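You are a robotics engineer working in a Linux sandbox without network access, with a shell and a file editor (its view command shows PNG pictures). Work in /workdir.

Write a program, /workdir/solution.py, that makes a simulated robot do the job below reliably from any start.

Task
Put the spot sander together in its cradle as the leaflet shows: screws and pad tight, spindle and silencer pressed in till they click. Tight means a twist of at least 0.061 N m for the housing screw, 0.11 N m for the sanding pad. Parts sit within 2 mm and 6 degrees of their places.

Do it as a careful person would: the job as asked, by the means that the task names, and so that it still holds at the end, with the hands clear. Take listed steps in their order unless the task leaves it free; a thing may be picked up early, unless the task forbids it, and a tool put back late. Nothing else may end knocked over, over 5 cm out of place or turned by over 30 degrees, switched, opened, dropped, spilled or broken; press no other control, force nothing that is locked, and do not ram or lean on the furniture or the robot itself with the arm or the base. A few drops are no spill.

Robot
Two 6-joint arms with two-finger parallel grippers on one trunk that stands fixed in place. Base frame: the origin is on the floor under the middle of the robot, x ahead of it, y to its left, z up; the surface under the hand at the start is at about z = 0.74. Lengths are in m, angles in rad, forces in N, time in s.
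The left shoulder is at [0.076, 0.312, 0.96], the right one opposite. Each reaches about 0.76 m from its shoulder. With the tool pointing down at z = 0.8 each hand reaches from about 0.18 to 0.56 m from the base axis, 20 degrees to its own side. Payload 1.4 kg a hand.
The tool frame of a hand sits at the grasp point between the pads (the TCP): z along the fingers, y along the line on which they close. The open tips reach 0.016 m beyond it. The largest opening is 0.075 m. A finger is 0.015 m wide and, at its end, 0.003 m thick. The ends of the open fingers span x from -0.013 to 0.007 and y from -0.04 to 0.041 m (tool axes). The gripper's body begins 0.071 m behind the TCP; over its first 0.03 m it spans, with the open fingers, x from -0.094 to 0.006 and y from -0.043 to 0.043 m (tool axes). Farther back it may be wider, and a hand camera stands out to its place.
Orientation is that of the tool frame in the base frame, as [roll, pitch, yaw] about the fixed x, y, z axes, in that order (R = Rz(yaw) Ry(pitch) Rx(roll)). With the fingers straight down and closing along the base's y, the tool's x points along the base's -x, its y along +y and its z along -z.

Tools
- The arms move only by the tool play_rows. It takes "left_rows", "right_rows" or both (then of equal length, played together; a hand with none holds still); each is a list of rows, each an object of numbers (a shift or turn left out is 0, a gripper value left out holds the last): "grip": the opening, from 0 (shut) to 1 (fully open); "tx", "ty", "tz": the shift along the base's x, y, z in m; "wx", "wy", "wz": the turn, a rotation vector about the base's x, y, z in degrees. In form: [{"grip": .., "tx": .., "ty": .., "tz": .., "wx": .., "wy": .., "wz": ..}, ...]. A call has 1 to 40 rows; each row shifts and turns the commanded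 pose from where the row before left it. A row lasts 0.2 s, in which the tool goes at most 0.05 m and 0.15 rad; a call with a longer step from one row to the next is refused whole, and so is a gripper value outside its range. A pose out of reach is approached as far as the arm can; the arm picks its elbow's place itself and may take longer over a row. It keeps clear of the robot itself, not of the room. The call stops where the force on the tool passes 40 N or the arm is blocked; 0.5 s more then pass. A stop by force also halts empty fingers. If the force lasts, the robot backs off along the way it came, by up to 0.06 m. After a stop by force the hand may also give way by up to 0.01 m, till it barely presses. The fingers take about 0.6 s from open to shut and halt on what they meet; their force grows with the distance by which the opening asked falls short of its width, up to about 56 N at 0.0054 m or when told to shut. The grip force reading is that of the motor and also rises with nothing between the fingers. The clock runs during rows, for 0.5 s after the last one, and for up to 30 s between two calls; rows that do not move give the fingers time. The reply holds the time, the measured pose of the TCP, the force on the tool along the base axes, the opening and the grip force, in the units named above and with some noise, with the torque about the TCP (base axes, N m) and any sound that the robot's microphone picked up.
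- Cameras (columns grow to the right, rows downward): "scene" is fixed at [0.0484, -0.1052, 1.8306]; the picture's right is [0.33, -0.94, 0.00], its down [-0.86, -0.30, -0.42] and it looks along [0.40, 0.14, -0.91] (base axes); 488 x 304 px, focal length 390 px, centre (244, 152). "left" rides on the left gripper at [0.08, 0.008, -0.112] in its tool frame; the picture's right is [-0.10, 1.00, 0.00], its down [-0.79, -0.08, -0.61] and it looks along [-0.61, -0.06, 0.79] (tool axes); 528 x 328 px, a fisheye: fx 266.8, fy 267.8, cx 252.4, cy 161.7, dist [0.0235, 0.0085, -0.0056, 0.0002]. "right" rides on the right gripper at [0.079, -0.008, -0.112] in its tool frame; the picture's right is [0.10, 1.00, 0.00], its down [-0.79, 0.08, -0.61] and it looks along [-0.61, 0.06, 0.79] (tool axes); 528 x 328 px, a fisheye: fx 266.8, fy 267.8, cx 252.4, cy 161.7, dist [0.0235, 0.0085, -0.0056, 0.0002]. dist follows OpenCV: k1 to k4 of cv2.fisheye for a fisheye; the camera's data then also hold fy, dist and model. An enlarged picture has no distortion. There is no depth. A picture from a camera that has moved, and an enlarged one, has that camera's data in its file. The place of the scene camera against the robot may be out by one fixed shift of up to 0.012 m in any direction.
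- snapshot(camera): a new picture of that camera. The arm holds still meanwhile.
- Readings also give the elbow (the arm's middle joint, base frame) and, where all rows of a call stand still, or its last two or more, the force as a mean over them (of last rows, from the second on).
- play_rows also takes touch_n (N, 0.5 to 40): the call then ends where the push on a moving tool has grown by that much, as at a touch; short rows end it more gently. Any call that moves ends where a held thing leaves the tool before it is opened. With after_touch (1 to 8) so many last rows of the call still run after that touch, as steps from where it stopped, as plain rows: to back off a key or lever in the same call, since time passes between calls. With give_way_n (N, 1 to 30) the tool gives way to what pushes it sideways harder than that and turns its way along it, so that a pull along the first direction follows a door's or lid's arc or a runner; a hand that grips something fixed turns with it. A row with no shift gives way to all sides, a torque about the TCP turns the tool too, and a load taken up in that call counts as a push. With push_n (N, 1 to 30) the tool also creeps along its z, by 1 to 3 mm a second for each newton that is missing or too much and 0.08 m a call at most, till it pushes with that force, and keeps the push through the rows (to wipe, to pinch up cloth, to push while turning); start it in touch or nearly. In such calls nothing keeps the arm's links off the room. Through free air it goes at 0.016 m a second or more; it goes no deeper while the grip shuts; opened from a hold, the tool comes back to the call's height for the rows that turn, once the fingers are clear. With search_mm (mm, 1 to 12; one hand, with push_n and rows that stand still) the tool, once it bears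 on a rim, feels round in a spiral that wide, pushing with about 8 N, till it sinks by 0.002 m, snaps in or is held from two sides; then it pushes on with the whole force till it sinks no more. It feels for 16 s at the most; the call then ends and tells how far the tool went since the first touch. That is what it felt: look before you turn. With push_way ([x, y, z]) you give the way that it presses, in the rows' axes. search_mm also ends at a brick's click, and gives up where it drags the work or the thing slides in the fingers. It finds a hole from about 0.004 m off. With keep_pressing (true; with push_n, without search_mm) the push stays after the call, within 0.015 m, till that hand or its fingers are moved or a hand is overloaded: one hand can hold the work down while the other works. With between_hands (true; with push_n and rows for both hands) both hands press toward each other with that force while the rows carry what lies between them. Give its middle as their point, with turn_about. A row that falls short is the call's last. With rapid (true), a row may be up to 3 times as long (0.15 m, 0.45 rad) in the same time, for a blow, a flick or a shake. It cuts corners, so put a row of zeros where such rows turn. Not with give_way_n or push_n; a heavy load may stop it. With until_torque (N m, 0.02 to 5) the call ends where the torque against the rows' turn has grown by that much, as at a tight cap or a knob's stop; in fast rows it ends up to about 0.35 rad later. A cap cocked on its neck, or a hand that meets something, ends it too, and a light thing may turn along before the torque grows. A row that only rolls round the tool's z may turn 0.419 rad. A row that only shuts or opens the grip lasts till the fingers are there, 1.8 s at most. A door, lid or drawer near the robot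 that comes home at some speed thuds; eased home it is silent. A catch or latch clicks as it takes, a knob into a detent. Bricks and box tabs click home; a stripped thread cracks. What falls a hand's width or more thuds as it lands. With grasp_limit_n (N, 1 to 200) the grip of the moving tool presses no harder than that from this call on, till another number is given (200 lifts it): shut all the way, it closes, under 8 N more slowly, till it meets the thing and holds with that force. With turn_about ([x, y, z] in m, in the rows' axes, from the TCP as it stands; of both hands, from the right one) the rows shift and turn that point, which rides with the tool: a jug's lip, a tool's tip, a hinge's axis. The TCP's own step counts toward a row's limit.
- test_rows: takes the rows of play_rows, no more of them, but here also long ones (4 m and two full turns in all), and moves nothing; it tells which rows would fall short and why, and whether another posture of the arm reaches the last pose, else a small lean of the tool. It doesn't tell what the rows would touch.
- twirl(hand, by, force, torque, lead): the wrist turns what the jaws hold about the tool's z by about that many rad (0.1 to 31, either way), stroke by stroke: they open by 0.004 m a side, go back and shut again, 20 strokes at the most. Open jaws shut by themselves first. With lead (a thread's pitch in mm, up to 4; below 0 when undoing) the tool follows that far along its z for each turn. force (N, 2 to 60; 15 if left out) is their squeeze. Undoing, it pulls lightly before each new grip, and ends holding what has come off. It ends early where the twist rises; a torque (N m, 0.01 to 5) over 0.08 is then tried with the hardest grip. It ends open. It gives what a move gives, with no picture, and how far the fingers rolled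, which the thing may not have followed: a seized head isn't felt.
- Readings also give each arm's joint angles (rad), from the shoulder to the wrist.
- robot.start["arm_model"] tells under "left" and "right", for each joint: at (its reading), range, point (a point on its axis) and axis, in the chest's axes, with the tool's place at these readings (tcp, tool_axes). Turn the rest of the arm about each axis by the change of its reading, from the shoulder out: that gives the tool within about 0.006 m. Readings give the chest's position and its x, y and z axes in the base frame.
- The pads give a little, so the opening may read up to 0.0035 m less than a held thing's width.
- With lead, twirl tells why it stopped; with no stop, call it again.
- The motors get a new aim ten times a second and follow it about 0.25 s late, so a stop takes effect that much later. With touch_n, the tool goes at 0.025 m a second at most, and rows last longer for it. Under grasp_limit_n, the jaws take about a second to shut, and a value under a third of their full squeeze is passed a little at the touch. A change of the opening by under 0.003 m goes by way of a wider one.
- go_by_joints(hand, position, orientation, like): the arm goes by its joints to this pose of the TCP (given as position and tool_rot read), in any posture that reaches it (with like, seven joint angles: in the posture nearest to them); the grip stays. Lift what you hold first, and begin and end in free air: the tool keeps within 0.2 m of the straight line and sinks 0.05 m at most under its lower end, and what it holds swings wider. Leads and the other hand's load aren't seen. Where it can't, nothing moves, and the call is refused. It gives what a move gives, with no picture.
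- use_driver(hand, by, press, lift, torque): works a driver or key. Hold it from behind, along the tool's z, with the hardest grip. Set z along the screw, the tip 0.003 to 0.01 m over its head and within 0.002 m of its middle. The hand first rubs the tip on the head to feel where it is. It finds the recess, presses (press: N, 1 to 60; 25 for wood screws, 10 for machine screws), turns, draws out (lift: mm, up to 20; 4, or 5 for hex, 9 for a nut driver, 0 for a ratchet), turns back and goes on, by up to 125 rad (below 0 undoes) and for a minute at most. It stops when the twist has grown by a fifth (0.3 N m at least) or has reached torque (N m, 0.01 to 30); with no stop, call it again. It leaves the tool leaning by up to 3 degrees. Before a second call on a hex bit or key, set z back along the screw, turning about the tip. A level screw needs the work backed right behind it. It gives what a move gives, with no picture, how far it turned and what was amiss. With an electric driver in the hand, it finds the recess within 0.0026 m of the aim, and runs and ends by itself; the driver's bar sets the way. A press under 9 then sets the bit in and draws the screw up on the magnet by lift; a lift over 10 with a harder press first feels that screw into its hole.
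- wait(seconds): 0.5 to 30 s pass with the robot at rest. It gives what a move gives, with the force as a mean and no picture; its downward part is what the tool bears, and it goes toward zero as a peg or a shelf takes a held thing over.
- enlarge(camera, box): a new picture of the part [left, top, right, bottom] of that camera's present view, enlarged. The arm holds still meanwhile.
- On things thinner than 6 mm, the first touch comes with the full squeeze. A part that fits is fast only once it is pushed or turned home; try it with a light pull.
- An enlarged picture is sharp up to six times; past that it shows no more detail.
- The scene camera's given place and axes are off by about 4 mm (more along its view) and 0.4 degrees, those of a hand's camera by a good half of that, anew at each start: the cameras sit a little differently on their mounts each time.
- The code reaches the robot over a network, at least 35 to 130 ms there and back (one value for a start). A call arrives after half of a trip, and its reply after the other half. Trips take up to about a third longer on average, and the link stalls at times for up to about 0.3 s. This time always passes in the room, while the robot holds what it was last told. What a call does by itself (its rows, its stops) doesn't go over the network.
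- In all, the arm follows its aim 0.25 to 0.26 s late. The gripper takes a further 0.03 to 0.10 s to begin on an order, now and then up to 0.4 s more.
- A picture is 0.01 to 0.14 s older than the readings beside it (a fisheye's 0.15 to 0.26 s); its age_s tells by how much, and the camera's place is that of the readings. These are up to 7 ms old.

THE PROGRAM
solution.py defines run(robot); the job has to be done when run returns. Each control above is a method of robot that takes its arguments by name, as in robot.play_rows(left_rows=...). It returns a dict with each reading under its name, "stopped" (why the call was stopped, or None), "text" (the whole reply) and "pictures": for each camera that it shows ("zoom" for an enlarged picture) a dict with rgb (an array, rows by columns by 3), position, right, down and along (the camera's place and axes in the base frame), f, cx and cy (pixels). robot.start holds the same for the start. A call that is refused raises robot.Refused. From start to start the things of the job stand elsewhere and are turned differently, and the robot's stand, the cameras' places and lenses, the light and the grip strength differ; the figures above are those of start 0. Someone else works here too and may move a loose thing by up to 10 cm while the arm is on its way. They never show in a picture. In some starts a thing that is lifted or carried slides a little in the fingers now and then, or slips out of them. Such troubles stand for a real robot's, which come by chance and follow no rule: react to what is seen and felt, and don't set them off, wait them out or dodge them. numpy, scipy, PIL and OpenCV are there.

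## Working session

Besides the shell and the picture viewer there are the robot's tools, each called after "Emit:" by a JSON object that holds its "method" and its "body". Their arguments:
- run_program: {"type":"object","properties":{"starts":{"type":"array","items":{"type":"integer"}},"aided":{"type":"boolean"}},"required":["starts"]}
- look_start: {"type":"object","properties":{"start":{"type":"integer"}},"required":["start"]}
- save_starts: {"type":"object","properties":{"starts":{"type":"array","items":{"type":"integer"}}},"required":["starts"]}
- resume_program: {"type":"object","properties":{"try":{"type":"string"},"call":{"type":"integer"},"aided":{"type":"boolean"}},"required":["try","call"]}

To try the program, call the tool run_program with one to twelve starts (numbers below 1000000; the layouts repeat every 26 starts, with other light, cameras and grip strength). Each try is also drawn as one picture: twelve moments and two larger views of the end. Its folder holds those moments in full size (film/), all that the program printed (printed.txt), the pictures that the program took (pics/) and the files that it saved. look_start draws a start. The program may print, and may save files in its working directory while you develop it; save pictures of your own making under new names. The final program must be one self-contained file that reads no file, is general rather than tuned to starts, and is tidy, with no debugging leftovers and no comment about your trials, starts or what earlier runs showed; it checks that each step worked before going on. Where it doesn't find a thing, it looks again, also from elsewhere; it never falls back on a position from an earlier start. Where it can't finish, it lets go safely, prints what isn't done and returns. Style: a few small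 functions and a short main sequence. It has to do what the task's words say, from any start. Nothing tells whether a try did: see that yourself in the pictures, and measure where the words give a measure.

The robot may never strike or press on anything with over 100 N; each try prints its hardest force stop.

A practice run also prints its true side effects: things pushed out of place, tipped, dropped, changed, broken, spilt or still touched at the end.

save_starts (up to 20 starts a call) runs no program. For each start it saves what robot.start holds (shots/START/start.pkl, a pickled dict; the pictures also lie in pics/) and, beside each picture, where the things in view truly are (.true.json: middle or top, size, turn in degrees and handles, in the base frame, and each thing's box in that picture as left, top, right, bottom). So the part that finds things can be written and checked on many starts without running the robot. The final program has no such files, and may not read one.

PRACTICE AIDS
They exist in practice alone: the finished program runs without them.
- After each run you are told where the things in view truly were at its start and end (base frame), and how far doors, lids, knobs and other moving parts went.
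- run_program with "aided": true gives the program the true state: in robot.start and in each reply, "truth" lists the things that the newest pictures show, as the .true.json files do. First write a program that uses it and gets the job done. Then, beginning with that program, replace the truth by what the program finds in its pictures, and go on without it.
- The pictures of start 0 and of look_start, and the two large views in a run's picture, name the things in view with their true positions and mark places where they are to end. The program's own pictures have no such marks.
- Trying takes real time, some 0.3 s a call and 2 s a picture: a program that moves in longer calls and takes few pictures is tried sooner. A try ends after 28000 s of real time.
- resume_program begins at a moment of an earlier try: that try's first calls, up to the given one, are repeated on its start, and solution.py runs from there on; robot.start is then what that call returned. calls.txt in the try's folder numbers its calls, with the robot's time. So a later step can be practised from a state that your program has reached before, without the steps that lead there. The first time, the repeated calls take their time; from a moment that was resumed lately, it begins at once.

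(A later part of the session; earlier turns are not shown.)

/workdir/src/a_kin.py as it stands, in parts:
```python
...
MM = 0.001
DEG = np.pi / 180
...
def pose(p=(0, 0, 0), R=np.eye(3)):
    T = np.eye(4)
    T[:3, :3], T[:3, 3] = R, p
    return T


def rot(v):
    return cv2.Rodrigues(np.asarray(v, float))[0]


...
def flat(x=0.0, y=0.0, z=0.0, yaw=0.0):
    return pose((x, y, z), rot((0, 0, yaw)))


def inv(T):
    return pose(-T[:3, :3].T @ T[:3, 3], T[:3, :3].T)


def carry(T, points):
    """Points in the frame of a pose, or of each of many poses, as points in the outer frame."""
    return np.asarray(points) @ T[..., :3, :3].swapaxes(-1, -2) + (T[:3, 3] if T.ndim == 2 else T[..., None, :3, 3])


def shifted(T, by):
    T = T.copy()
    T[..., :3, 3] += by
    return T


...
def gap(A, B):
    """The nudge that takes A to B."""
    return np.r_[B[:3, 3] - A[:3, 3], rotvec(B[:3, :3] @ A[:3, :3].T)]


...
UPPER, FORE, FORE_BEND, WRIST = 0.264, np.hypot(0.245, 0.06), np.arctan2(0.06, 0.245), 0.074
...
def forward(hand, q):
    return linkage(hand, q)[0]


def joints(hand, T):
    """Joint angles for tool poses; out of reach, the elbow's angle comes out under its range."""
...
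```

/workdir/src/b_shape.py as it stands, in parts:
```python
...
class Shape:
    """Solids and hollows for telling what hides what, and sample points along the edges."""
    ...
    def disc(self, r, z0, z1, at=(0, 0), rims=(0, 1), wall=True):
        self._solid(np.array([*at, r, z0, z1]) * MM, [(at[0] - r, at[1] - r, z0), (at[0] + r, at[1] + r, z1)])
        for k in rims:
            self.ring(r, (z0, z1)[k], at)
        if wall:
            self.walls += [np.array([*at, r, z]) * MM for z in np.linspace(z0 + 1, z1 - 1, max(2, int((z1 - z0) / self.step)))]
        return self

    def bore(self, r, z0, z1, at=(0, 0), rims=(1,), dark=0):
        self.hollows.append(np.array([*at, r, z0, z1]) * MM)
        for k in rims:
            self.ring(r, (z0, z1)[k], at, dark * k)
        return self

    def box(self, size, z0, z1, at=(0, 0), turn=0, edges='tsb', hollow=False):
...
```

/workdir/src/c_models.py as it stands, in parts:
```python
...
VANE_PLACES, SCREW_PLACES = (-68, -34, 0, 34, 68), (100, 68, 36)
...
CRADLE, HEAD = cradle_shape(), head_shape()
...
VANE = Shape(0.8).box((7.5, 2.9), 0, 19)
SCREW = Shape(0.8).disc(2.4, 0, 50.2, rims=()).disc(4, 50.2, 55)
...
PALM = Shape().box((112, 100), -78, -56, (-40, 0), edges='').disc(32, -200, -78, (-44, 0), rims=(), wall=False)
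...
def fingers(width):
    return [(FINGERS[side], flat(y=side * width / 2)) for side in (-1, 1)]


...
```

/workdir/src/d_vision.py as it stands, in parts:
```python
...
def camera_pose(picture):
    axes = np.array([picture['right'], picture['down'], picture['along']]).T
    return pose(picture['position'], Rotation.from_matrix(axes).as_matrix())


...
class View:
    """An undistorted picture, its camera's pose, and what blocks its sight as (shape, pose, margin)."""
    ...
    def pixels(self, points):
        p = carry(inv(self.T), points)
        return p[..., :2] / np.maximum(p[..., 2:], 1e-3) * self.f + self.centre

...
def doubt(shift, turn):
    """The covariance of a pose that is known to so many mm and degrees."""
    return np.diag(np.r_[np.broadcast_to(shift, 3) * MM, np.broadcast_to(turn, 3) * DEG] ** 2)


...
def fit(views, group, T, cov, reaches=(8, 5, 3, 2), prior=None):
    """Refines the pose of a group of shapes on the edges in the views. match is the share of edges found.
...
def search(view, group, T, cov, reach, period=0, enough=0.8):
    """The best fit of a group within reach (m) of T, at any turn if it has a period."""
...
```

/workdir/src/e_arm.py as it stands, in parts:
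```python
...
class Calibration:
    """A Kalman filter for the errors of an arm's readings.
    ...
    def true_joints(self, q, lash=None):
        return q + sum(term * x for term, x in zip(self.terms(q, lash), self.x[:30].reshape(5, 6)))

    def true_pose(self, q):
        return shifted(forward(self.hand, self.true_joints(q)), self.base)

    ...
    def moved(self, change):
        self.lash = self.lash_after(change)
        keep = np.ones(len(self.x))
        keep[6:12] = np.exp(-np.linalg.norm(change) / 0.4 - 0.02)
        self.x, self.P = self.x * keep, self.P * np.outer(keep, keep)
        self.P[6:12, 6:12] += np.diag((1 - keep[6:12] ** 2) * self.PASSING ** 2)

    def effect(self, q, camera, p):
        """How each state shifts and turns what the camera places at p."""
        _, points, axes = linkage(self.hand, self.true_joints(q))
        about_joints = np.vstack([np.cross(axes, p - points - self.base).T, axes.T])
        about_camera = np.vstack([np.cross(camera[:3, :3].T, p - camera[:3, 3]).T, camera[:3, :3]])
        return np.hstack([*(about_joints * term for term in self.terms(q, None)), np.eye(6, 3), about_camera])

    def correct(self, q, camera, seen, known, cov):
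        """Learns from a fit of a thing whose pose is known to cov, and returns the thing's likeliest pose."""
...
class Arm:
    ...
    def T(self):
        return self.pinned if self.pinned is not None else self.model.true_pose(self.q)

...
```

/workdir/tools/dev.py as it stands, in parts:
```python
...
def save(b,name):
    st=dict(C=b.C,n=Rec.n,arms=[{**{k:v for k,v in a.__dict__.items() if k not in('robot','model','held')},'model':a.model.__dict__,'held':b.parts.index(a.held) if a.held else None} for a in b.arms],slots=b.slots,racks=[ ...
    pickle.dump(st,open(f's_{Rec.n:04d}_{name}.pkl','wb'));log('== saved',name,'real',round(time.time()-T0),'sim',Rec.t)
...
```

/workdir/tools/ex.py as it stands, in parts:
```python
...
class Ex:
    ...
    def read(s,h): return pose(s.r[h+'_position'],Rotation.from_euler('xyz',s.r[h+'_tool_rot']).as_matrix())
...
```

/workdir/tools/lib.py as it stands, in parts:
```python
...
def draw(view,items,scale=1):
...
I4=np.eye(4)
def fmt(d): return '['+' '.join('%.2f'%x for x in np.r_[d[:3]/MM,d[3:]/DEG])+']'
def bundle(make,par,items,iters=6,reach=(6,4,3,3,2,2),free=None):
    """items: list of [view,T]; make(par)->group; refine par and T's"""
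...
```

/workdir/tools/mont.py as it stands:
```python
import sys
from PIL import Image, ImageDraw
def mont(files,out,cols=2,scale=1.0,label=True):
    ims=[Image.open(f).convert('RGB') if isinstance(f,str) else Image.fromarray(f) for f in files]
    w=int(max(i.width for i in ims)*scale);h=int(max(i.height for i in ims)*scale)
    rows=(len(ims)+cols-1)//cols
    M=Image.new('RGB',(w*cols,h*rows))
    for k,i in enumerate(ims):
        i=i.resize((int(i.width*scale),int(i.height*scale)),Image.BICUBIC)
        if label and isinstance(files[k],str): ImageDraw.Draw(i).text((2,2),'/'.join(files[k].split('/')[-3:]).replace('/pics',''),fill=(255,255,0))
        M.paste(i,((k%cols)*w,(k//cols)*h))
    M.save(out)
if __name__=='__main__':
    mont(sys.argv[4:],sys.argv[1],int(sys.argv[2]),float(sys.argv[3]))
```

```bash
cd /workdir; python3 - <<'E'
import pickle,json
exec(open('tools/lib.py').read())
from PIL import Image
j=json.load(open('runs/018_start6/pics/025_zoom.json'))
pic=dict(j,rgb=np.array(Image.open('runs/018_start6/pics/025_zoom.png').convert('RGB')))
st=pickle.load(open('runs/018_start6/s_0018_setup.pkl','rb'));a=st['arms'][0]
m=Calibration('left',-st['C']);m.__dict__.update(a['model'])
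Tr=camera_pose(pic)@inv(a['mount']);q=joints('left',Tr);print('q',q,'true',m.true_joints(q),'x',m.x[:30].reshape(5,6)*1e3,sep='\n')
cam=m.true_pose(q)@a['lens']@pose(R=rot(m.x[33:]));print(fmt(gap(shifted(camera_pose(pic),-st['C']),cam)))
v=View(pic,cam)
for n,p in (('bearing',[.307,-.05,.744]),('grey',[.399,-.277,.744]),('corner2',[.45,-.19,.752])): print(n,v.pixels(np.array(p)-st['C']))
print(fmt(gap(a['mount'],a['lens'])))
E
python3 tools/mont.py v/a.png 2 1 runs/018_start6/pics/025_zoom.png runs/018_start6/film/11_34s.png
```

```text
q
[-0.92  0.53  2.03 -0.08 -0.06  0.04]
true
[-0.91  0.53  2.11 -0.12 -0.05  0.05]
x
[[ -6.46 -28.35  33.6  -58.08   8.91  17.21]
 [  0.     0.02   0.02  -0.01   0.01   0.  ]
 [-20.49 -37.57  54.63 -33.76 -21.42  -5.71]
 [  0.    41.76  47.91  -4.8    3.1    0.  ]
 [ -2.49  -4.28  -0.91  -2.14  -1.77  -2.2 ]]
[-32.80 16.07 -14.93 2.31 0.39 -0.01]
bearing [279.46 309.96]
grey [145.72 720.83]
corner2 [463.87 696.15]
[2.55 -3.46 -2.41 -0.00 -0.13 0.01]
```

View /workdir/v/a.png

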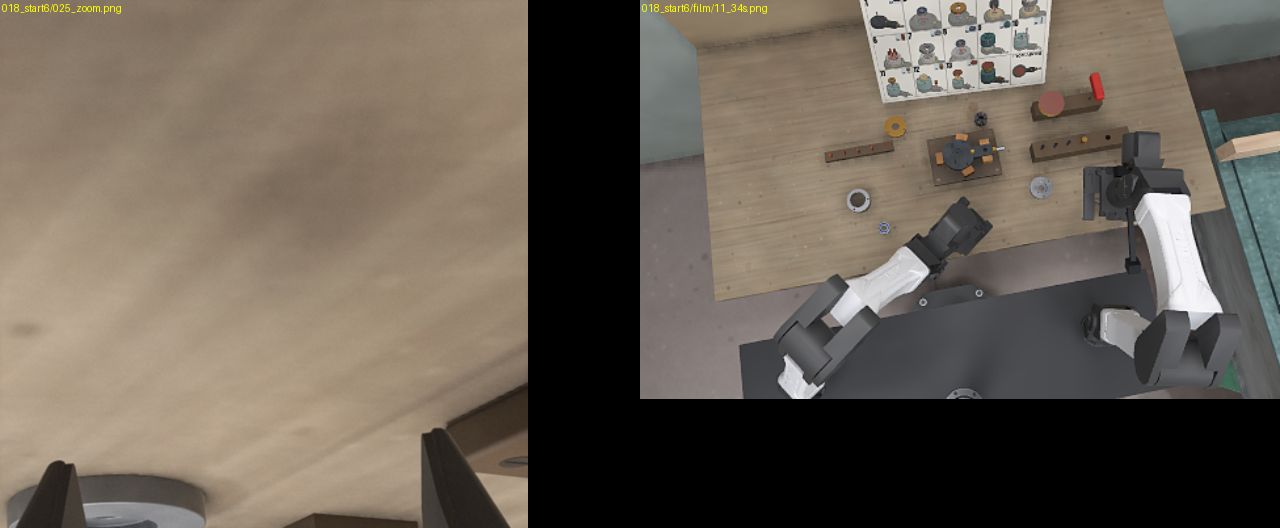

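```bash
cd /workdir; cat > tools/an9.py <<'E'
exec(open('tools/lib.py').read())
from PIL import Image
run=sys.argv[1];k=int(sys.argv[2]);hand=('left','right')[k]
st=pickle.load(open(glob.glob(run+'/s_*_setup.pkl')[0],'rb'));a=st['arms'][k]
m=Calibration(hand,-st['C']);ims=[];last=None
for f in sorted(glob.glob(run+'/pics/*_zoom.json'))[2+3*k:5+3*k]:
    j=json.load(open(f));pic=dict(j,rgb=np.array(Image.open(f[:-4]+'png').convert('RGB')))
    q=joints(hand,camera_pose(pic)@inv(a['mount']))
    if last is not None: m.moved(q-last)
    last=q
    cam=m.true_pose(q)@a['lens']@pose(R=rot(m.x[33:]));v=View(pic,cam);v.blockers=[(s,m.true_pose(q)@t,1.2*MM) for s,t in fingers(.075)]
    g=[(CRADLE,I4),(HEAD,I4)];r=search(v,g,I4,doubt(10,3),.06,enough=.9)
    r2=fit([v],g,r.T,doubt(50,10),(8,5,3,2))
    H=m.effect(q,cam,r.T[:3,3]);S=H@m.P@H.T+2*r.cov+doubt(.1,.1);e=gap(r.T,I4)
    print(q,'match %.2f %.2f'%(r.match,r2.match),fmt(e),fmt(gap(r.T,r2.T)),'chi2 %.1f'%(e@np.linalg.solve(S,e)))
    m.correct(q,cam,r,I4,np.zeros((6,6)));print('   ',m.x[:6]*1e3,m.x[12:18]*1e3,m.base*1e3)
    ims.append(draw(v,[(g,r.T)]))
mont(ims,'v/a.png',3,1.1)
E
python3 tools/an9.py runs/018_start6 0
```

```text
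[-0.72  1.14  0.42  1.34 -0.01  0.01] match 0.88 0.88 [17.66 -39.49 30.18 -4.25 -6.28 -1.40] [-0.03 0.03 0.04 0.03 0.03 0.01] chi2 4.5
    [-37.52 -24.97 -32.37 -58.68  17.14 -10.42] [-23.44 -25.34 -22.98 -27.49 -25.01 -25.01] [-518.2    93.56 -741.2 ]
[-0.59  1.14  0.77  1.   -0.33  0.68] match 0.84 0.84 [-13.37 11.63 -26.88 1.58 1.82 -1.00] [0.00 -0.00 -0.00 -0.00 -0.00 0.00] chi2 138.8
    [-27.53 -29.83  47.31 -68.74  13.98   0.86] [-19.74 -25.79  53.03 -34.1  -30.27  -7.55] [-523.15   94.02 -740.48]
[-0.79  1.11  0.76  0.98  0.3  -0.65] match 0.88 0.88 [0.91 2.93 -7.28 1.03 0.35 0.20] [-0.00 -0.00 0.00 -0.00 -0.00 -0.00] chi2 25.8
    [-11.81 -24.85  24.17 -50.05  11.09  14.22] [-23.45 -32.36  64.57 -31.92 -23.26  -7.58] [-529.1    87.09 -741.47]
```

View /workdir/v/a.png

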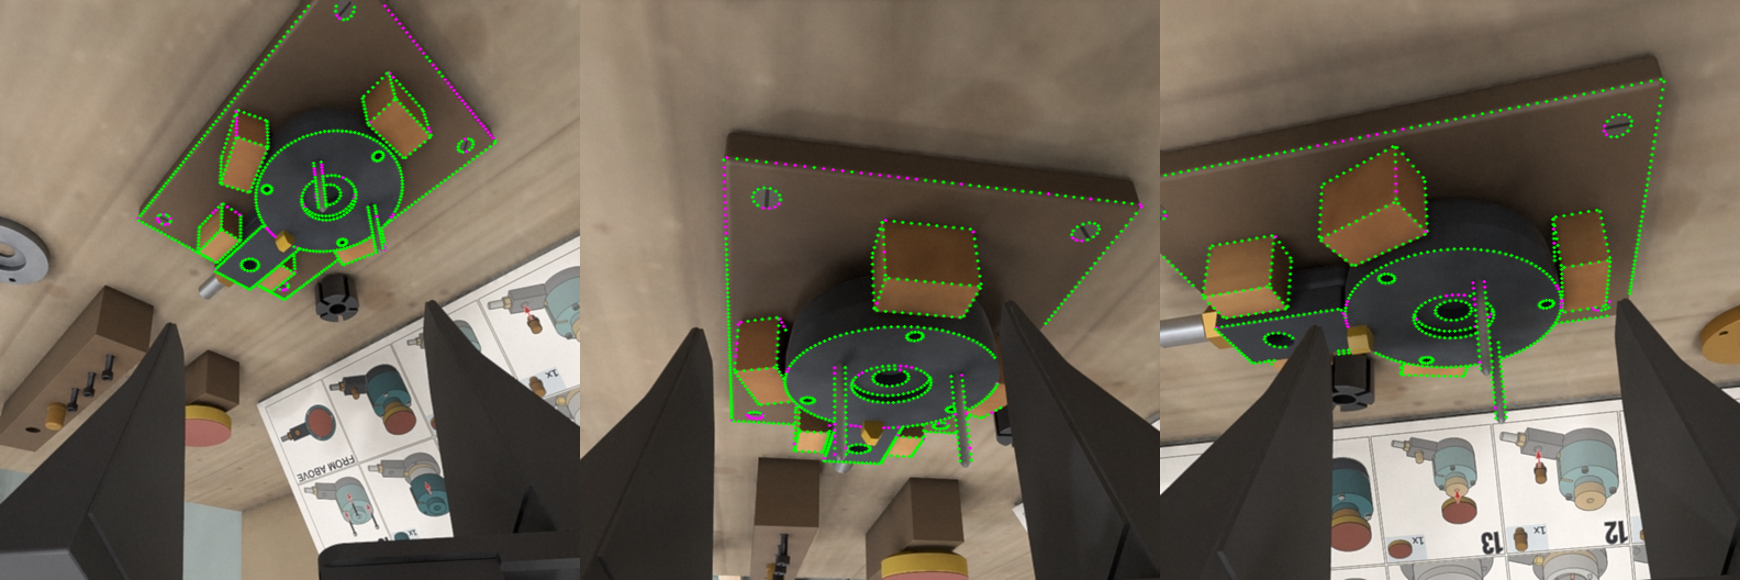

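```bash
cd /workdir; cat > tools/an10.py <<'E'
exec(open('tools/lib.py').read())
from PIL import Image
out=[]
for run in sorted(glob.glob('runs/018_start*')+glob.glob('runs/017_start*')):
  g=glob.glob(run+'/s_*_setup.pkl')
  if not g: continue
  st=pickle.load(open(g[0],'rb'))
  for k in(0,1):
    hand=('left','right')[k];a=st['arms'][k]
    m=Calibration(hand,-st['C']);last=None;s=''
    for f in sorted(glob.glob(run+'/pics/*_zoom.json'))[2+3*k:5+3*k]:
        j=json.load(open(f));pic=dict(j,rgb=np.array(Image.open(f[:-4]+'png').convert('RGB')))
        q=joints(hand,camera_pose(pic)@inv(a['mount']))
        if last is not None: m.moved(q-last)
        last=q
        cam=m.true_pose(q)@a['lens']@pose(R=rot(m.x[33:]));v=View(pic,cam);v.blockers=[(s_,m.true_pose(q)@t,1.2*MM) for s_,t in fingers(.075)]
        g=[(CRADLE,I4),(HEAD,I4)];r=search(v,g,I4,doubt(10,3),.06,enough=.7)
        H=m.effect(q,cam,r.T[:3,3]);S=H@m.P@H.T+2*r.cov+doubt(.1,.1);e=gap(r.T,I4)
        s+=' | q3 %.2f m %.2f chi %.0f'%(q[2],r.match,e@np.linalg.solve(S,e))
        out.append((run,hand,st['C'],q,inv(r.T)@cam@inv(a['lens']),r.cov))
        m.correct(q,cam,r,I4,np.zeros((6,6)))
    print(run[5:],hand[0],s,(m.x[:6]*1e3).round(),(m.x[12:18]*1e3).round(),((m.base+st['C'])*1e3).round())
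pickle.dump(out,open('v/calib.pkl','wb'))
print(pickle.load(open('shots/6/start.pkl','rb'))['arm_model']['left'])
E
python3 tools/an10.py | cut -c1-700
```

```text
017_start0 l  | q3 1.23 m 0.90 chi 0 | q3 1.13 m 0.89 chi 7 | q3 1.14 m 0.92 chi 2 [ -6.  -5. -13.   2. -20.  -5.] [-30. -17. -24. -22. -17.  -5.] [-2.  1. -0.]
017_start0 r  | q3 1.14 m 0.90 chi 1 | q3 1.05 m 0.93 chi 6 | q3 1.00 m 0.90 chi 2 [ 23.  -6. -19.  -4. -30.   2.] [-28. -16. -25. -23. -22.  -4.] [-5.  2. -1.]
017_start1 l  | q3 0.94 m 0.90 chi 4 | q3 0.94 m 0.91 chi 10 | q3 0.96 m 0.92 chi 2 [-16.   0. -26.  66.  22. -51.] [-30. -16. -24. -18. -19.  -4.] [10. -3.  0.]
017_start1 r  | q3 1.34 m 0.91 chi 1 | q3 1.25 m 0.92 chi 5 | q3 1.22 m 0.91 chi 2 [ 28.  -7. -13.  -4. -37.  -1.] [-28. -18. -25. -23. -21.  -5.] [-3.  0. -1.]
017_start3 l  | q3 1.24 m 0.88 chi 4 | q3 1.22 m 0.86 chi 5 | q3 1.25 m 0.92 chi 3 [-11.  10. -31.  69.  31. -16.] [-30. -19. -24. -19. -16.  -5.] [ 7. -5.  1.]
017_start3 r  | q3 1.09 m 0.89 chi 3 | q3 1.12 m 0.90 chi 7 | q3 1.07 m 0.89 chi 2 [ 23.   5. -29.  56. -31. -14.] [-27. -18. -23. -20. -21.  -4.] [7. 1. 1.]
017_start8 l  | q3 0.91 m 0.90 chi 1 | q3 0.82 m 0.88 chi 8 | q3 0.84 m 0.92 chi 3 [ -7. -10. -13.  20. -15.  23.] [-29. -14. -24. -20. -21.  -3.] [ 1. -3. -1.]
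017_start8 r  | q3 1.36 m 0.89 chi 1 | q3 1.33 m 0.89 chi 6 | q3 1.32 m 0.89 chi 3 [ -2.   7. -28.  45.  16.   1.] [-25. -19. -24. -19. -21.  -5.] [ 3. -1. -0.]
018_start0 l  | q3 1.24 m 0.90 chi 0 | q3 1.13 m 0.89 chi 6 | q3 1.14 m 0.93 chi 3 [ -4.  -6. -13.   2. -20.  -4.] [-30. -16. -24. -22. -17.  -5.] [-3.  1. -0.]
018_start0 r  | q3 1.15 m 0.91 chi 1 | q3 1.06 m 0.92 chi 6 | q3 1.01 m 0.90 chi 2 [ 24.  -7. -18.  -5. -30.   2.] [-28. -16. -25. -23. -22.  -4.] [-5.  2. -1.]
018_start1 l  | q3 0.96 m 0.90 chi 5 | q3 0.94 m 0.90 chi 8 | q3 0.96 m 0.92 chi 3 [-15.   1. -22.  65.  22. -51.] [-30. -17. -24. -18. -20.  -4.] [10. -3.  0.]
018_start1 r  | q3 1.34 m 0.91 chi 1 | q3 1.25 m 0.92 chi 5 | q3 1.22 m 0.91 chi 2 [ 28.  -7. -14.  -4. -38.  -2.] [-28. -17. -25. -23. -22.  -6.] [-3. -0. -1.]
018_start10 l  | q3 1.23 m 0.91 chi 2 | q3 1.10 m 0.89 chi 6 | q3 1.11 m 0.92 chi 2 [-24. -14. -11. -15.  40. -43.] [-27. -16. -25. -24. -22.  -4.] [-7. -3. -1.]
018_start10 r  | q3 1.12 m 0.90 chi 2 | q3 1.04 m 0.91 chi 6 | q3 0.97 m 0.90 chi 3 [ 28.  -2. -28. -22. -43. -31.] [-24. -16. -25. -24. -21.  -7.] [-9.  2. -1.]
018_start19 l  | q3 0.49 m 0.90 chi 1 | q3 0.70 m 0.87 chi 9 | q3 0.73 m 0.91 chi 2 [ -9.   1. -27.  46. -19.  -8.] [-29. -24. -19. -16. -22.  -3.] [ 4. -2. -0.]
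018_start19 r  | q3 1.85 m 0.89 chi 1 | q3 1.83 m 0.88 chi 5 | q3 1.82 m 0.88 chi 3 [ 22.   1. -20.  26. -36.  53.] [-26. -21. -25. -21. -21.  -6.] [-1. -3. -1.]
018_start3 l  | q3 1.23 m 0.88 chi 4 | q3 1.22 m 0.86 chi 5 | q3 1.26 m 0.92 chi 2 [-10.  11. -32.  70.  31. -16.] [-30. -20. -24. -19. -17.  -5.] [ 7. -5.  1.]
018_start3 r  | q3 1.09 m 0.89 chi 3 | q3 1.12 m 0.90 chi 7 | q3 1.08 m 0.89 chi 2 [ 22.   5. -30.  55. -30. -15.] [-27. -18. -24. -20. -21.  -4.] [7. 1. 1.]
018_start4 l  | q3 0.96 m 0.90 chi 1 | q3 0.73 m 0.90 chi 5 | q3 0.75 m 0.92 chi 2 [-26.  -9. -15. -26.  18.  -4.] [-28. -17. -27. -26. -20.  -4.] [-9.  0. -0.]
018_start4 r  | q3 1.33 m 0.91 chi 4 | q3 1.33 m 0.92 chi 5 | q3 1.30 m 0.92 chi 5 [ -0.  12. -30.  62.  10.  73.] [-26. -20. -25. -18. -18.  -7.] [ 6. -3.  0.]
018_start6 l  | q3 0.42 m 0.88 chi 4 | q3 0.77 m 0.84 chi 139 | q3 0.76 m 0.88 chi 26 [-12. -25.  24. -50.  11.  14.] [-23. -32.  65. -32. -23.  -8.] [-19.  -3.  -1.]
018_start6 r  | q3 1.48 m 0.91 chi 3 | q3 1.35 m 0.91 chi 9 | q3 1.33 m 0.90 chi 2 [  8. -22.  -6. -34.  -1.  16.] [-26. -11. -24. -24. -20.  -5.] [-12.  -1.  -2.]
018_start8 l  | q3 0.91 m 0.90 chi 1 | q3 0.83 m 0.88 chi 6 | q3 0.85 m 0.92 chi 4 [ -6.  -4. -17.  21. -15.  23.] [-28. -16. -24. -21. -22.  -3.] [ 1. -3. -0.]
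018_start8 r  | q3 1.36 m 0.89 chi 1 | q3 1.32 m 0.90 chi 5 | q3 1.31 m 0.89 chi 3 [ -1.   7. -28.  45.  15.   3.] [-26. -18. -25. -20. -21.  -5.] [ 3. -1. -0.]
018_start9 l  | q3 1.21 m 0.83 chi 2 | q3 1.16 m 0.83 chi 5 | q3 1.18 m 0.88 chi 2 [-23.   2. -19.  24.  19.  58.] [-29. -19. -24. -22. -19.  -6.] [ 2. -1.  0.]
018_start9 r  | q3 1.14 m 0.92 chi 1 | q3 1.02 m 0.93 chi 9 | q3 1.01 m 0.92 chi 2 [  7. -14.  -6.  -9.  22. -28.] [-29. -15. -24. -23. -21.  -4.] [-5.  2. -1.]
{'at': [-0.40719, 0.09495, 0.0, 1.74481, 1.29329, 1.58197, -0.403], 'range': [[-2.58309, 3.01942], [-1.53589, 2.05949], [0.0, 0.0], [0.03491, 3.05433], [-1.53589, 1.53589], [0.03491, 3.10669], [-2.05949, 2.05949]], 'point': [[0.06, 0.3, -0.0409], [0.0784, 0.3079, 0.0], [0.0784, 0.3079, 0.0], [0.1013, 0.3178, 0.2628], [0.3329, 0.4177, 0.2556], [0.3697, 0.4336, 0.1819], [0.3336, 0.4184, 0.1463]], 'axis': [[0.0, 0.0, -1.0], [-0.396, 0.9182, 0.0], [0.0, 0.0, 0.0], [-0.396, 0.9182, 0.0], [-0.396, 0.9182, 0.0], [0.9182, 0.396, 0.0086], [-0.0035, -0.0137, 0.9999]], 'slides': [False, False, False, False, False, False, False], 'tcp': [0.29, 0.42, 0.0151], 'tool_axes': [[-1.0, -0.0042, -0.0035], [-0.0
```

```bash
cd /workdir; cat > tools/an11.py <<'E'
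exec(open('tools/lib.py').read())
from scipy.optimize import least_squares
D=pickle.load(open('v/calib.pkl','rb'))
def solve(rows,qs):
    hand,C=rows[0][1],rows[0][2];m=Calibration(hand,-C);x0=m.x.copy();sd=np.sqrt(np.diag(m.P));idx=[i for i in range(33) if sd[i]>0 and not 6<=i<12]
    n=len(rows)
    def res(z):
        m.x=x0.copy();m.x[idx]+=z[:len(idx)]*sd[idx];r=[z]
        for k,(row,q) in enumerate(zip(rows,qs)):
            m.x[6:12]=z[len(idx)+6*k:][:6]*m.PASSING*1.5
            r.append(gap(m.true_pose(q),row[4])/np.r_[[.4*MM]*3,[.3*DEG]*3])
        return np.concatenate(r)
    s=least_squares(res,np.zeros(len(idx)+6*n));res(s.x)
    print('chi2 %.1f'%(2*s.cost),(m.x[:6]*1e3).round(),(m.x[12:18]*1e3).round(),((m.base+C)*1e3).round())
rows=[r for r in D if r[0].endswith('018_start6') and r[1]=='left']
qs=[r[3] for r in rows];solve(rows,qs);solve(rows[1:],qs[1:])
q=qs[0].copy();b=q[2]-FORE_BEND;d=2*np.arctan2(FORE*np.sin(b),UPPER+FORE*np.cos(b));q[1]+=d;q[2]-=2*b;q[3]+=2*b-d;print(q,fmt(gap(forward('left',q),forward('left',qs[0]))));solve(rows,[q]+qs[1:])
for r in rows: print(r[3],(joints('left',shifted(r[4],r[2]))-r[3])*1e3)
E
python3 tools/an11.py; grep -n "" runs/018_start6/calls.txt | sed -n 1,12p; cat runs/018_start6/pics/007_zoom.json
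```

```text
chi2 88.8 [-23. -26.  33. -73.  14.  12.] [-30. -30.  26. -31. -21. -14.] [-15.  -2.   0.]
chi2 11.0 [-23.  -7.   6. -70.  13.  14.] [-30. -26. -25. -26. -20. -14.] [-15.  -1.  -1.]
[-0.72  1.31  0.06  1.52 -0.01  0.01] [0.00 -0.00 -0.00 0.00 0.00 0.00]
chi2 49.8 [-24. -19.  43. -77.  14.  12.] [-29. -54.  24. -27. -21. -13.] [-14.  -2.  -1.]
[-0.72  1.14  0.42  1.34 -0.01  0.01] [ -25.16 -150.33  227.35 -205.51   22.59  -12.72]
[-0.59  1.14  0.77  1.   -0.33  0.68] [ -25.84  -99.73  194.31 -171.71   25.32  -10.24]
[-0.79  1.11  0.76  0.98  0.3  -0.65] [ -21.47  -69.06  137.4  -130.4    17.29   -2.87]
1:1 2.0 s play_rows
2:2 2.1 s enlarge
3:3 4.1 s play_rows
4:4 4.2 s enlarge
5:5 8.1 s play_rows
6:6 8.2 s enlarge
7:7 10.2 s play_rows
8:8 10.3 s enlarge
9:9 13.5 s play_rows
10:10 13.6 s enlarge
11:11 17.9 s play_rows
12:12 20.7 s play_rows
{"position": [0.3781, 0.0311, 0.9792], "right": [0.7379, 0.6748, 0.0139], "down": [0.4054, -0.4596, 0.7903], "along": [0.5396, -0.5774, -0.6126], "f": 447.1, "cx": 263.0, "cy": 341.8, "age_s": 0.175}
```

```bash
cd /workdir; python3 - <<'E'
exec(open('tools/lib.py').read())
D=pickle.load(open('runs/018_start0/data.pkl','rb'))
ims=[d[1]['rgb'] for d in D if isinstance(d,tuple)]
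mont([ims[i] for i in (0,1,3,5,6,7,9,10,12,13,15,16,17)],'v/a.png',5,.72)
E
```

```text
(no output)
```

View /workdir/v/a.png

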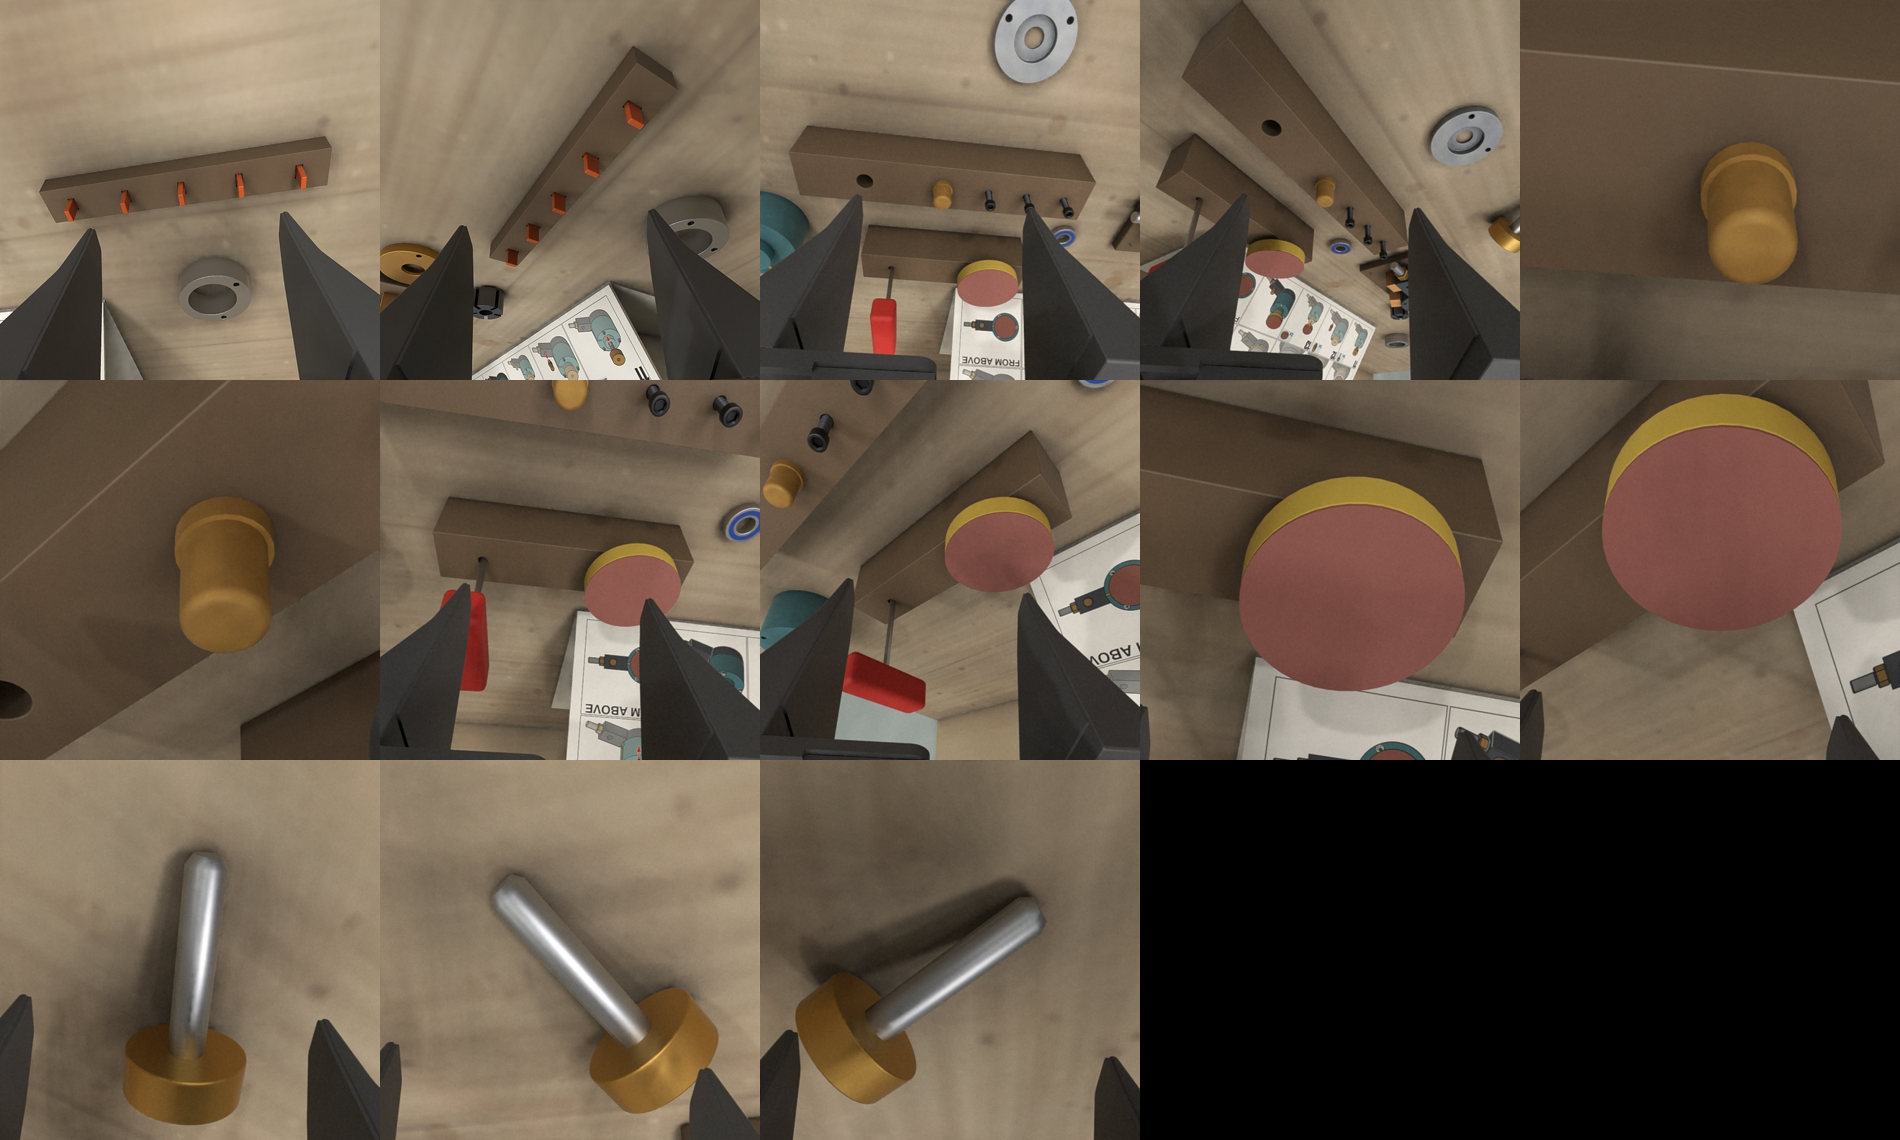

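```bash
cd /workdir; python3 - <<'E'
import json,glob
seen={}
for f in sorted(glob.glob('shots/*/pics/*.true.json')):
    for x in json.load(open(f))['things']:
        if x['name'] in('sander spindle',): print(f.split('/')[1],x['centre'],x['size'],x['yaw'],x['tilt'],x.get('foot_top_z')) if 'scene' in f and int(f.split('/')[1])<6 else 0
        seen.setdefault(x['name'],{k:v for k,v in x.items() if k not in('box','name')})
for k,v in seen.items(): print(k,v)
E
cat > tools/pf3.py <<'E'
exec(open('tools/lib.py').read())
D=pickle.load(open('runs/018_start0/data.pkl','rb'))
def views(*tags):
    out=[]
    for d in D:
        if isinstance(d,tuple) and d[0] in tags:
            v=View(d[1],d[2]);v.blockers=[(s,d[3]@a,1.2*MM) for s,a in fingers(d[4])+[(PALM,I4)]];out.append(v)
    return out
def run(tags,mk,par,T,fix,reach=.015):
    items=[]
    for v in views(*tags):
        f=search(v,mk(par),T,doubt(10,3),reach);items.append([v,f.T])
    p=bundle(mk,par,items,10,(12,10,8,6,4,3,3,2,2,2),free=[k for k in par if k not in fix])
    for v,t in items: print('  ',round(float(fit([v],mk(p),t,doubt(10,5)).match),2),fmt(gap(T,t)))
    return [draw(v,[(mk(p),t)]) for v,t in items]
def sp(p):
    s=Shape().disc(p['r'],p['t'],p['z'],rims=()).disc(p['R'],p['z'],p['H'])
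    s.disc(p['tr'],0.01,p['t'],rims=(0,),wall=False)
    return [(s,I4)]
T=D[-1]@flat(0,0,.038)@pose(R=rot((0,-76.2*DEG,0)))@flat(yaw=np.pi)@pose(R=rot((0,76.2*DEG,0)))@flat(0,0,-.038)
print(fmt(gap(I4,D[-1])))
ims=run(('spindle',),sp,dict(r=6.,t=5.01,z=62.01,R=20.,H=76.01,tr=3.),D[-1],('R',))
def vr(p):
    s=Shape(2).box((p['w'],p['l']),0,p['h'],(p['x'],p['y']),edges='ts')
    return [(s,I4)]+[(VANE,flat(0,y*MM,.007)) for y in VANE_PLACES]
ims+=run(('vanes',),vr,dict(w=24.01,l=170.01,h=13.7,x=0,y=0),flat(.06,.24),())[:1]
def sr(p):
    s=Shape(3).box((p['w'],p['l']),0,p['h'],(p['x'],p['y']),edges='ts').bore(p['hr'],0,p['h'],(0,p['hy']),dark=1)
    si=Shape(1).disc(p['c'],p['c0'],p['cz'],rims=(0,1)).disc(p['b'],p['cz'],p['bz'],rims=(1,))
    pr=Shape(3).box((p['pw'],p['pl']),0,p['ph'],(105+p['px'],10+p['py']),edges='ts')
    pad=Shape(2).disc(p['pr'],p['pz'],p['pZ'])
    return [(s,I4),(pr,I4),(si,flat(0,-.002,.036)),(pad,flat(.105,.055,.036))]+[(SCREW,flat(0,y*MM,.009)) for y in SCREW_PLACES]
ims+=run(('screws','pads','pad','silencer'),sr,dict(w=40.01,l=240.01,h=45.01,x=0,y=0,hr=6.5,hy=-65,c=8.,c0=9.3,cz=13.3,b=6.95,bz=28.51,pw=36.01,pl=170.01,ph=44.3,px=0,py=0,pr=31.,pz=15.01,pZ=27.01),flat(-.025,-.3),('pr',))[::2]
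mont(ims,'v/a.png',5,.72)
E
python3 tools/pf3.py
```

```text
0 [0.351, -0.112, 0.754] [0.04, 0.04, 0.076] 113.0 76 [0.718, 0.79]
1 [0.404, -0.309, 0.754] [0.04, 0.04, 0.076] 175.0 76 [0.72, 0.788]
2 [0.574, -0.38, 0.754] [0.04, 0.04, 0.076] 58.0 76 [0.72, 0.788]
3 [0.375, -0.206, 0.754] [0.04, 0.04, 0.076] -162.0 76 [0.724, 0.784]
4 [0.375, -0.253, 0.754] [0.04, 0.04, 0.076] 107.0 76 [0.724, 0.785]
5 [0.378, -0.278, 0.754] [0.04, 0.04, 0.076] 148.0 76 [0.72, 0.789]
ball bearing {'centre': [0.324, 0.17, 0.744], 'size': [0.028, 0.028, 0.008], 'yaw': 142.0, 'tilt': 0, 'foot_top_z': [0.74, 0.748]}
bronze end plate {'centre': [0.512, 0.108, 0.744], 'size': [0.056, 0.056, 0.008], 'yaw': -149.0, 'tilt': 0, 'foot_top_z': [0.74, 0.748]}
slotted rotor {'centre': [0.586, 0.084, 0.751], 'size': [0.032, 0.032, 0.022], 'yaw': -70.0, 'tilt': 0, 'foot_top_z': [0.74, 0.762]}
motor cylinder {'centre': [0.67, 0.258, 0.75], 'size': [0.056, 0.056, 0.02], 'yaw': -108.0, 'tilt': 0, 'foot_top_z': [0.74, 0.76]}
grey end plate {'centre': [0.382, -0.239, 0.744], 'size': [0.056, 0.056, 0.008], 'yaw': 5.0, 'tilt': 0, 'foot_top_z': [0.74, 0.748]}
motor housing {'centre': [0.578, -0.467, 0.768], 'size': [0.076, 0.076, 0.056], 'yaw': 14.0, 'tilt': 0, 'foot_top_z': [0.74, 0.796]}
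housing screw {'centre': [0.485, -0.19, 0.777], 'size': [0.008, 0.008, 0.055], 'yaw': -90.0, 'tilt': 0, 'foot_top_z': [0.749, 0.804]}
sander spindle {'centre': [0.351, -0.112, 0.754], 'size': [0.04, 0.04, 0.076], 'yaw': 113.0, 'tilt': 76, 'foot_top_z': [0.718, 0.79]}
exhaust silencer {'centre': [0.485, -0.292, 0.79], 'size': [0.016, 0.016, 0.029], 'yaw': -90.0, 'tilt': 0, 'foot_top_z': [0.776, 0.805]}
sanding pad {'centre': [0.59, -0.235, 0.789], 'size': [0.062, 0.062, 0.027], 'yaw': -90.0, 'tilt': 0, 'foot_top_z': [0.776, 0.803]}
tee handle hex key {'centre': [0.589, -0.333, 0.806], 'size': [0.02, 0.064, 0.122], 'yaw': -90.0, 'tilt': 2, 'foot_top_z': [0.744, 0.868]}
rotor vane {'centre': [0.57, 0.318, 0.757], 'size': [0.008, 0.003, 0.019], 'yaw': 0.0, 'tilt': 0, 'foot_top_z': [0.747, 0.766]}
sander head {'centre': [0.51, -0.029, 0.782], 'size': [0.154, 0.076, 0.06], 'yaw': -90.0, 'tilt': 0, 'foot_top_z': [0.752, 0.812]}
[-125.03 -107.58 4.94 99.15 20.17 -126.45]
r=6.46(0.07) t=5.01(4.47) z=65.48(0.84) H=79.47(0.89) tr=2.11(0.32)
   0.17 [-2.54 13.65 7.47 -2.13 5.49 1.70]
   0.16 [14.26 -11.60 -1.79 -3.59 5.54 -3.57]
   0.26 [14.79 5.95 0.10 1.11 -1.98 0.20]
w=23.93(0.11) l=169.82(0.14) h=13.85(0.17) x=-0.16(0.12) y=-0.07(0.08)
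   0.96 [-3.34 -3.51 -1.89 0.74 -1.03 -0.97]
   0.92 [-2.58 -3.73 -2.39 0.76 -0.74 -0.67]
   0.96 [-2.80 -5.27 -1.55 0.53 -0.25 -1.04]
w=39.95(0.06) l=239.92(0.18) h=44.97(0.09) x=-0.15(0.04) y=-0.04(0.08) hr=6.40(0.08) hy=-65.00(0.13) c=8.05(0.02) c0=9.08(0.07) cz=13.11(0.07) b=6.99(0.02) bz=28.00(0.07) pw=35.93(0.07) pl=169.75(0.10) ph=43.76(0.17) px=0.04(0.09) py=-0.02(0.06) pz=14.51(0.14) pZ=26.90(0.14)
   0.91 [2.99 7.01 0.29 -0.32 -0.85 1.12]
   0.9 [3.49 7.45 0.96 -0.28 -0.49 1.03]
   0.89 [1.59 5.81 -0.68 -0.62 -0.50 0.92]
   0.89 [0.60 6.77 -1.02 -0.29 -0.90 1.07]
   0.86 [0.55 7.24 -0.25 -0.54 -0.27 1.30]
   0.79 [1.14 6.44 -0.44 -0.52 -0.30 0.77]
   0.88 [-1.33 5.81 -1.88 -0.32 -0.50 1.01]
   0.9 [-1.36 5.41 -0.82 -0.41 -0.17 1.04]
   0.87 [-1.19 5.52 -2.80 -0.48 -0.37 0.74]
   0.93 [-2.79 4.23 -1.33 -0.27 -0.34 0.93]
   0.95 [-2.53 5.45 -0.68 -0.61 -0.23 0.80]
   0.92 [-1.13 4.41 -0.95 0.18 -0.02 0.72]
```

View /workdir/v/a.png

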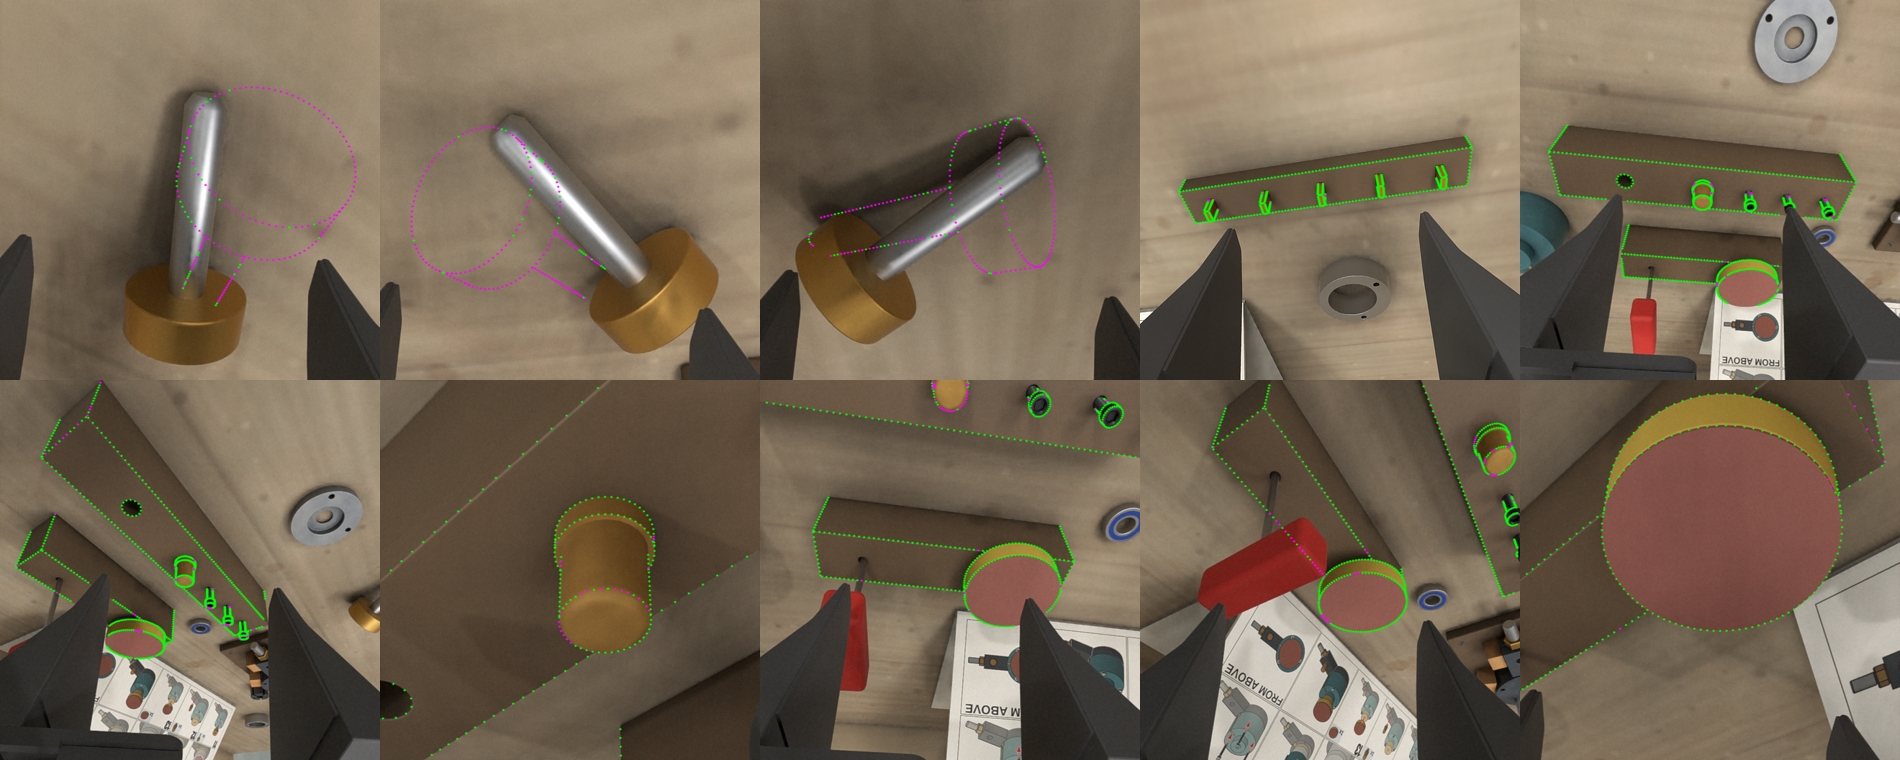

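```bash
cd /workdir; cat > tools/pf4.py <<'E'
exec(open('tools/pf3.py').read().split('T=D[-1]')[0])
c=carry(D[-1],[0,0,.038]);par=dict(r=6.,t=5.01,z=62.01,R=20.,H=76.01,tr=3.)
v=views('spindle')[0]
def lay(a): return flat(*c,a*DEG)@pose(R=rot((0,76.2*DEG,0)))@flat(0,0,-.038)
best=max(((search(v,sp(par),lay(a),doubt(10,3),.012).match,a) for a in range(0,360,10)));print(best)
ims=run(('spindle',),sp,par,lay(best[1]),('R',))
mont(ims,'v/a.png',3,1)
E
python3 tools/pf4.py
```

```text
(np.float64(0.6879919329213747), 30)
r=6.09(0.02) t=5.01(4.47) z=61.77(0.11) H=77.36(0.14) tr=2.90(0.24)
   0.85 [4.10 3.87 0.44 -0.26 -0.84 1.72]
   0.85 [4.93 4.65 1.55 -0.28 -0.42 2.03]
   0.86 [5.15 3.81 1.58 0.07 0.02 1.41]
```

View /workdir/v/a.png

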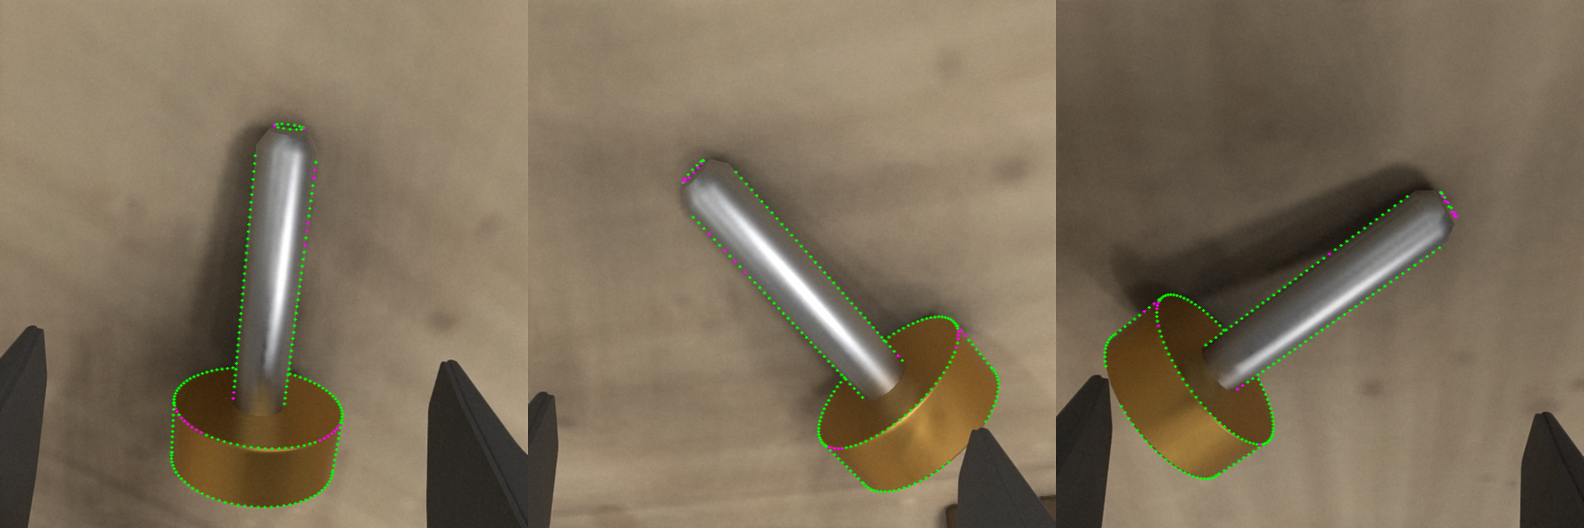

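```bash
cd /workdir; python3 - <<'E'
from PIL import Image
im=Image.open('runs/018_start0/film.png');print(im.size)
w,h=im.size
im.crop((0,int(h*.55),w,h)).save('v/a.png')
E
```

```text
(1280, 1000)
```

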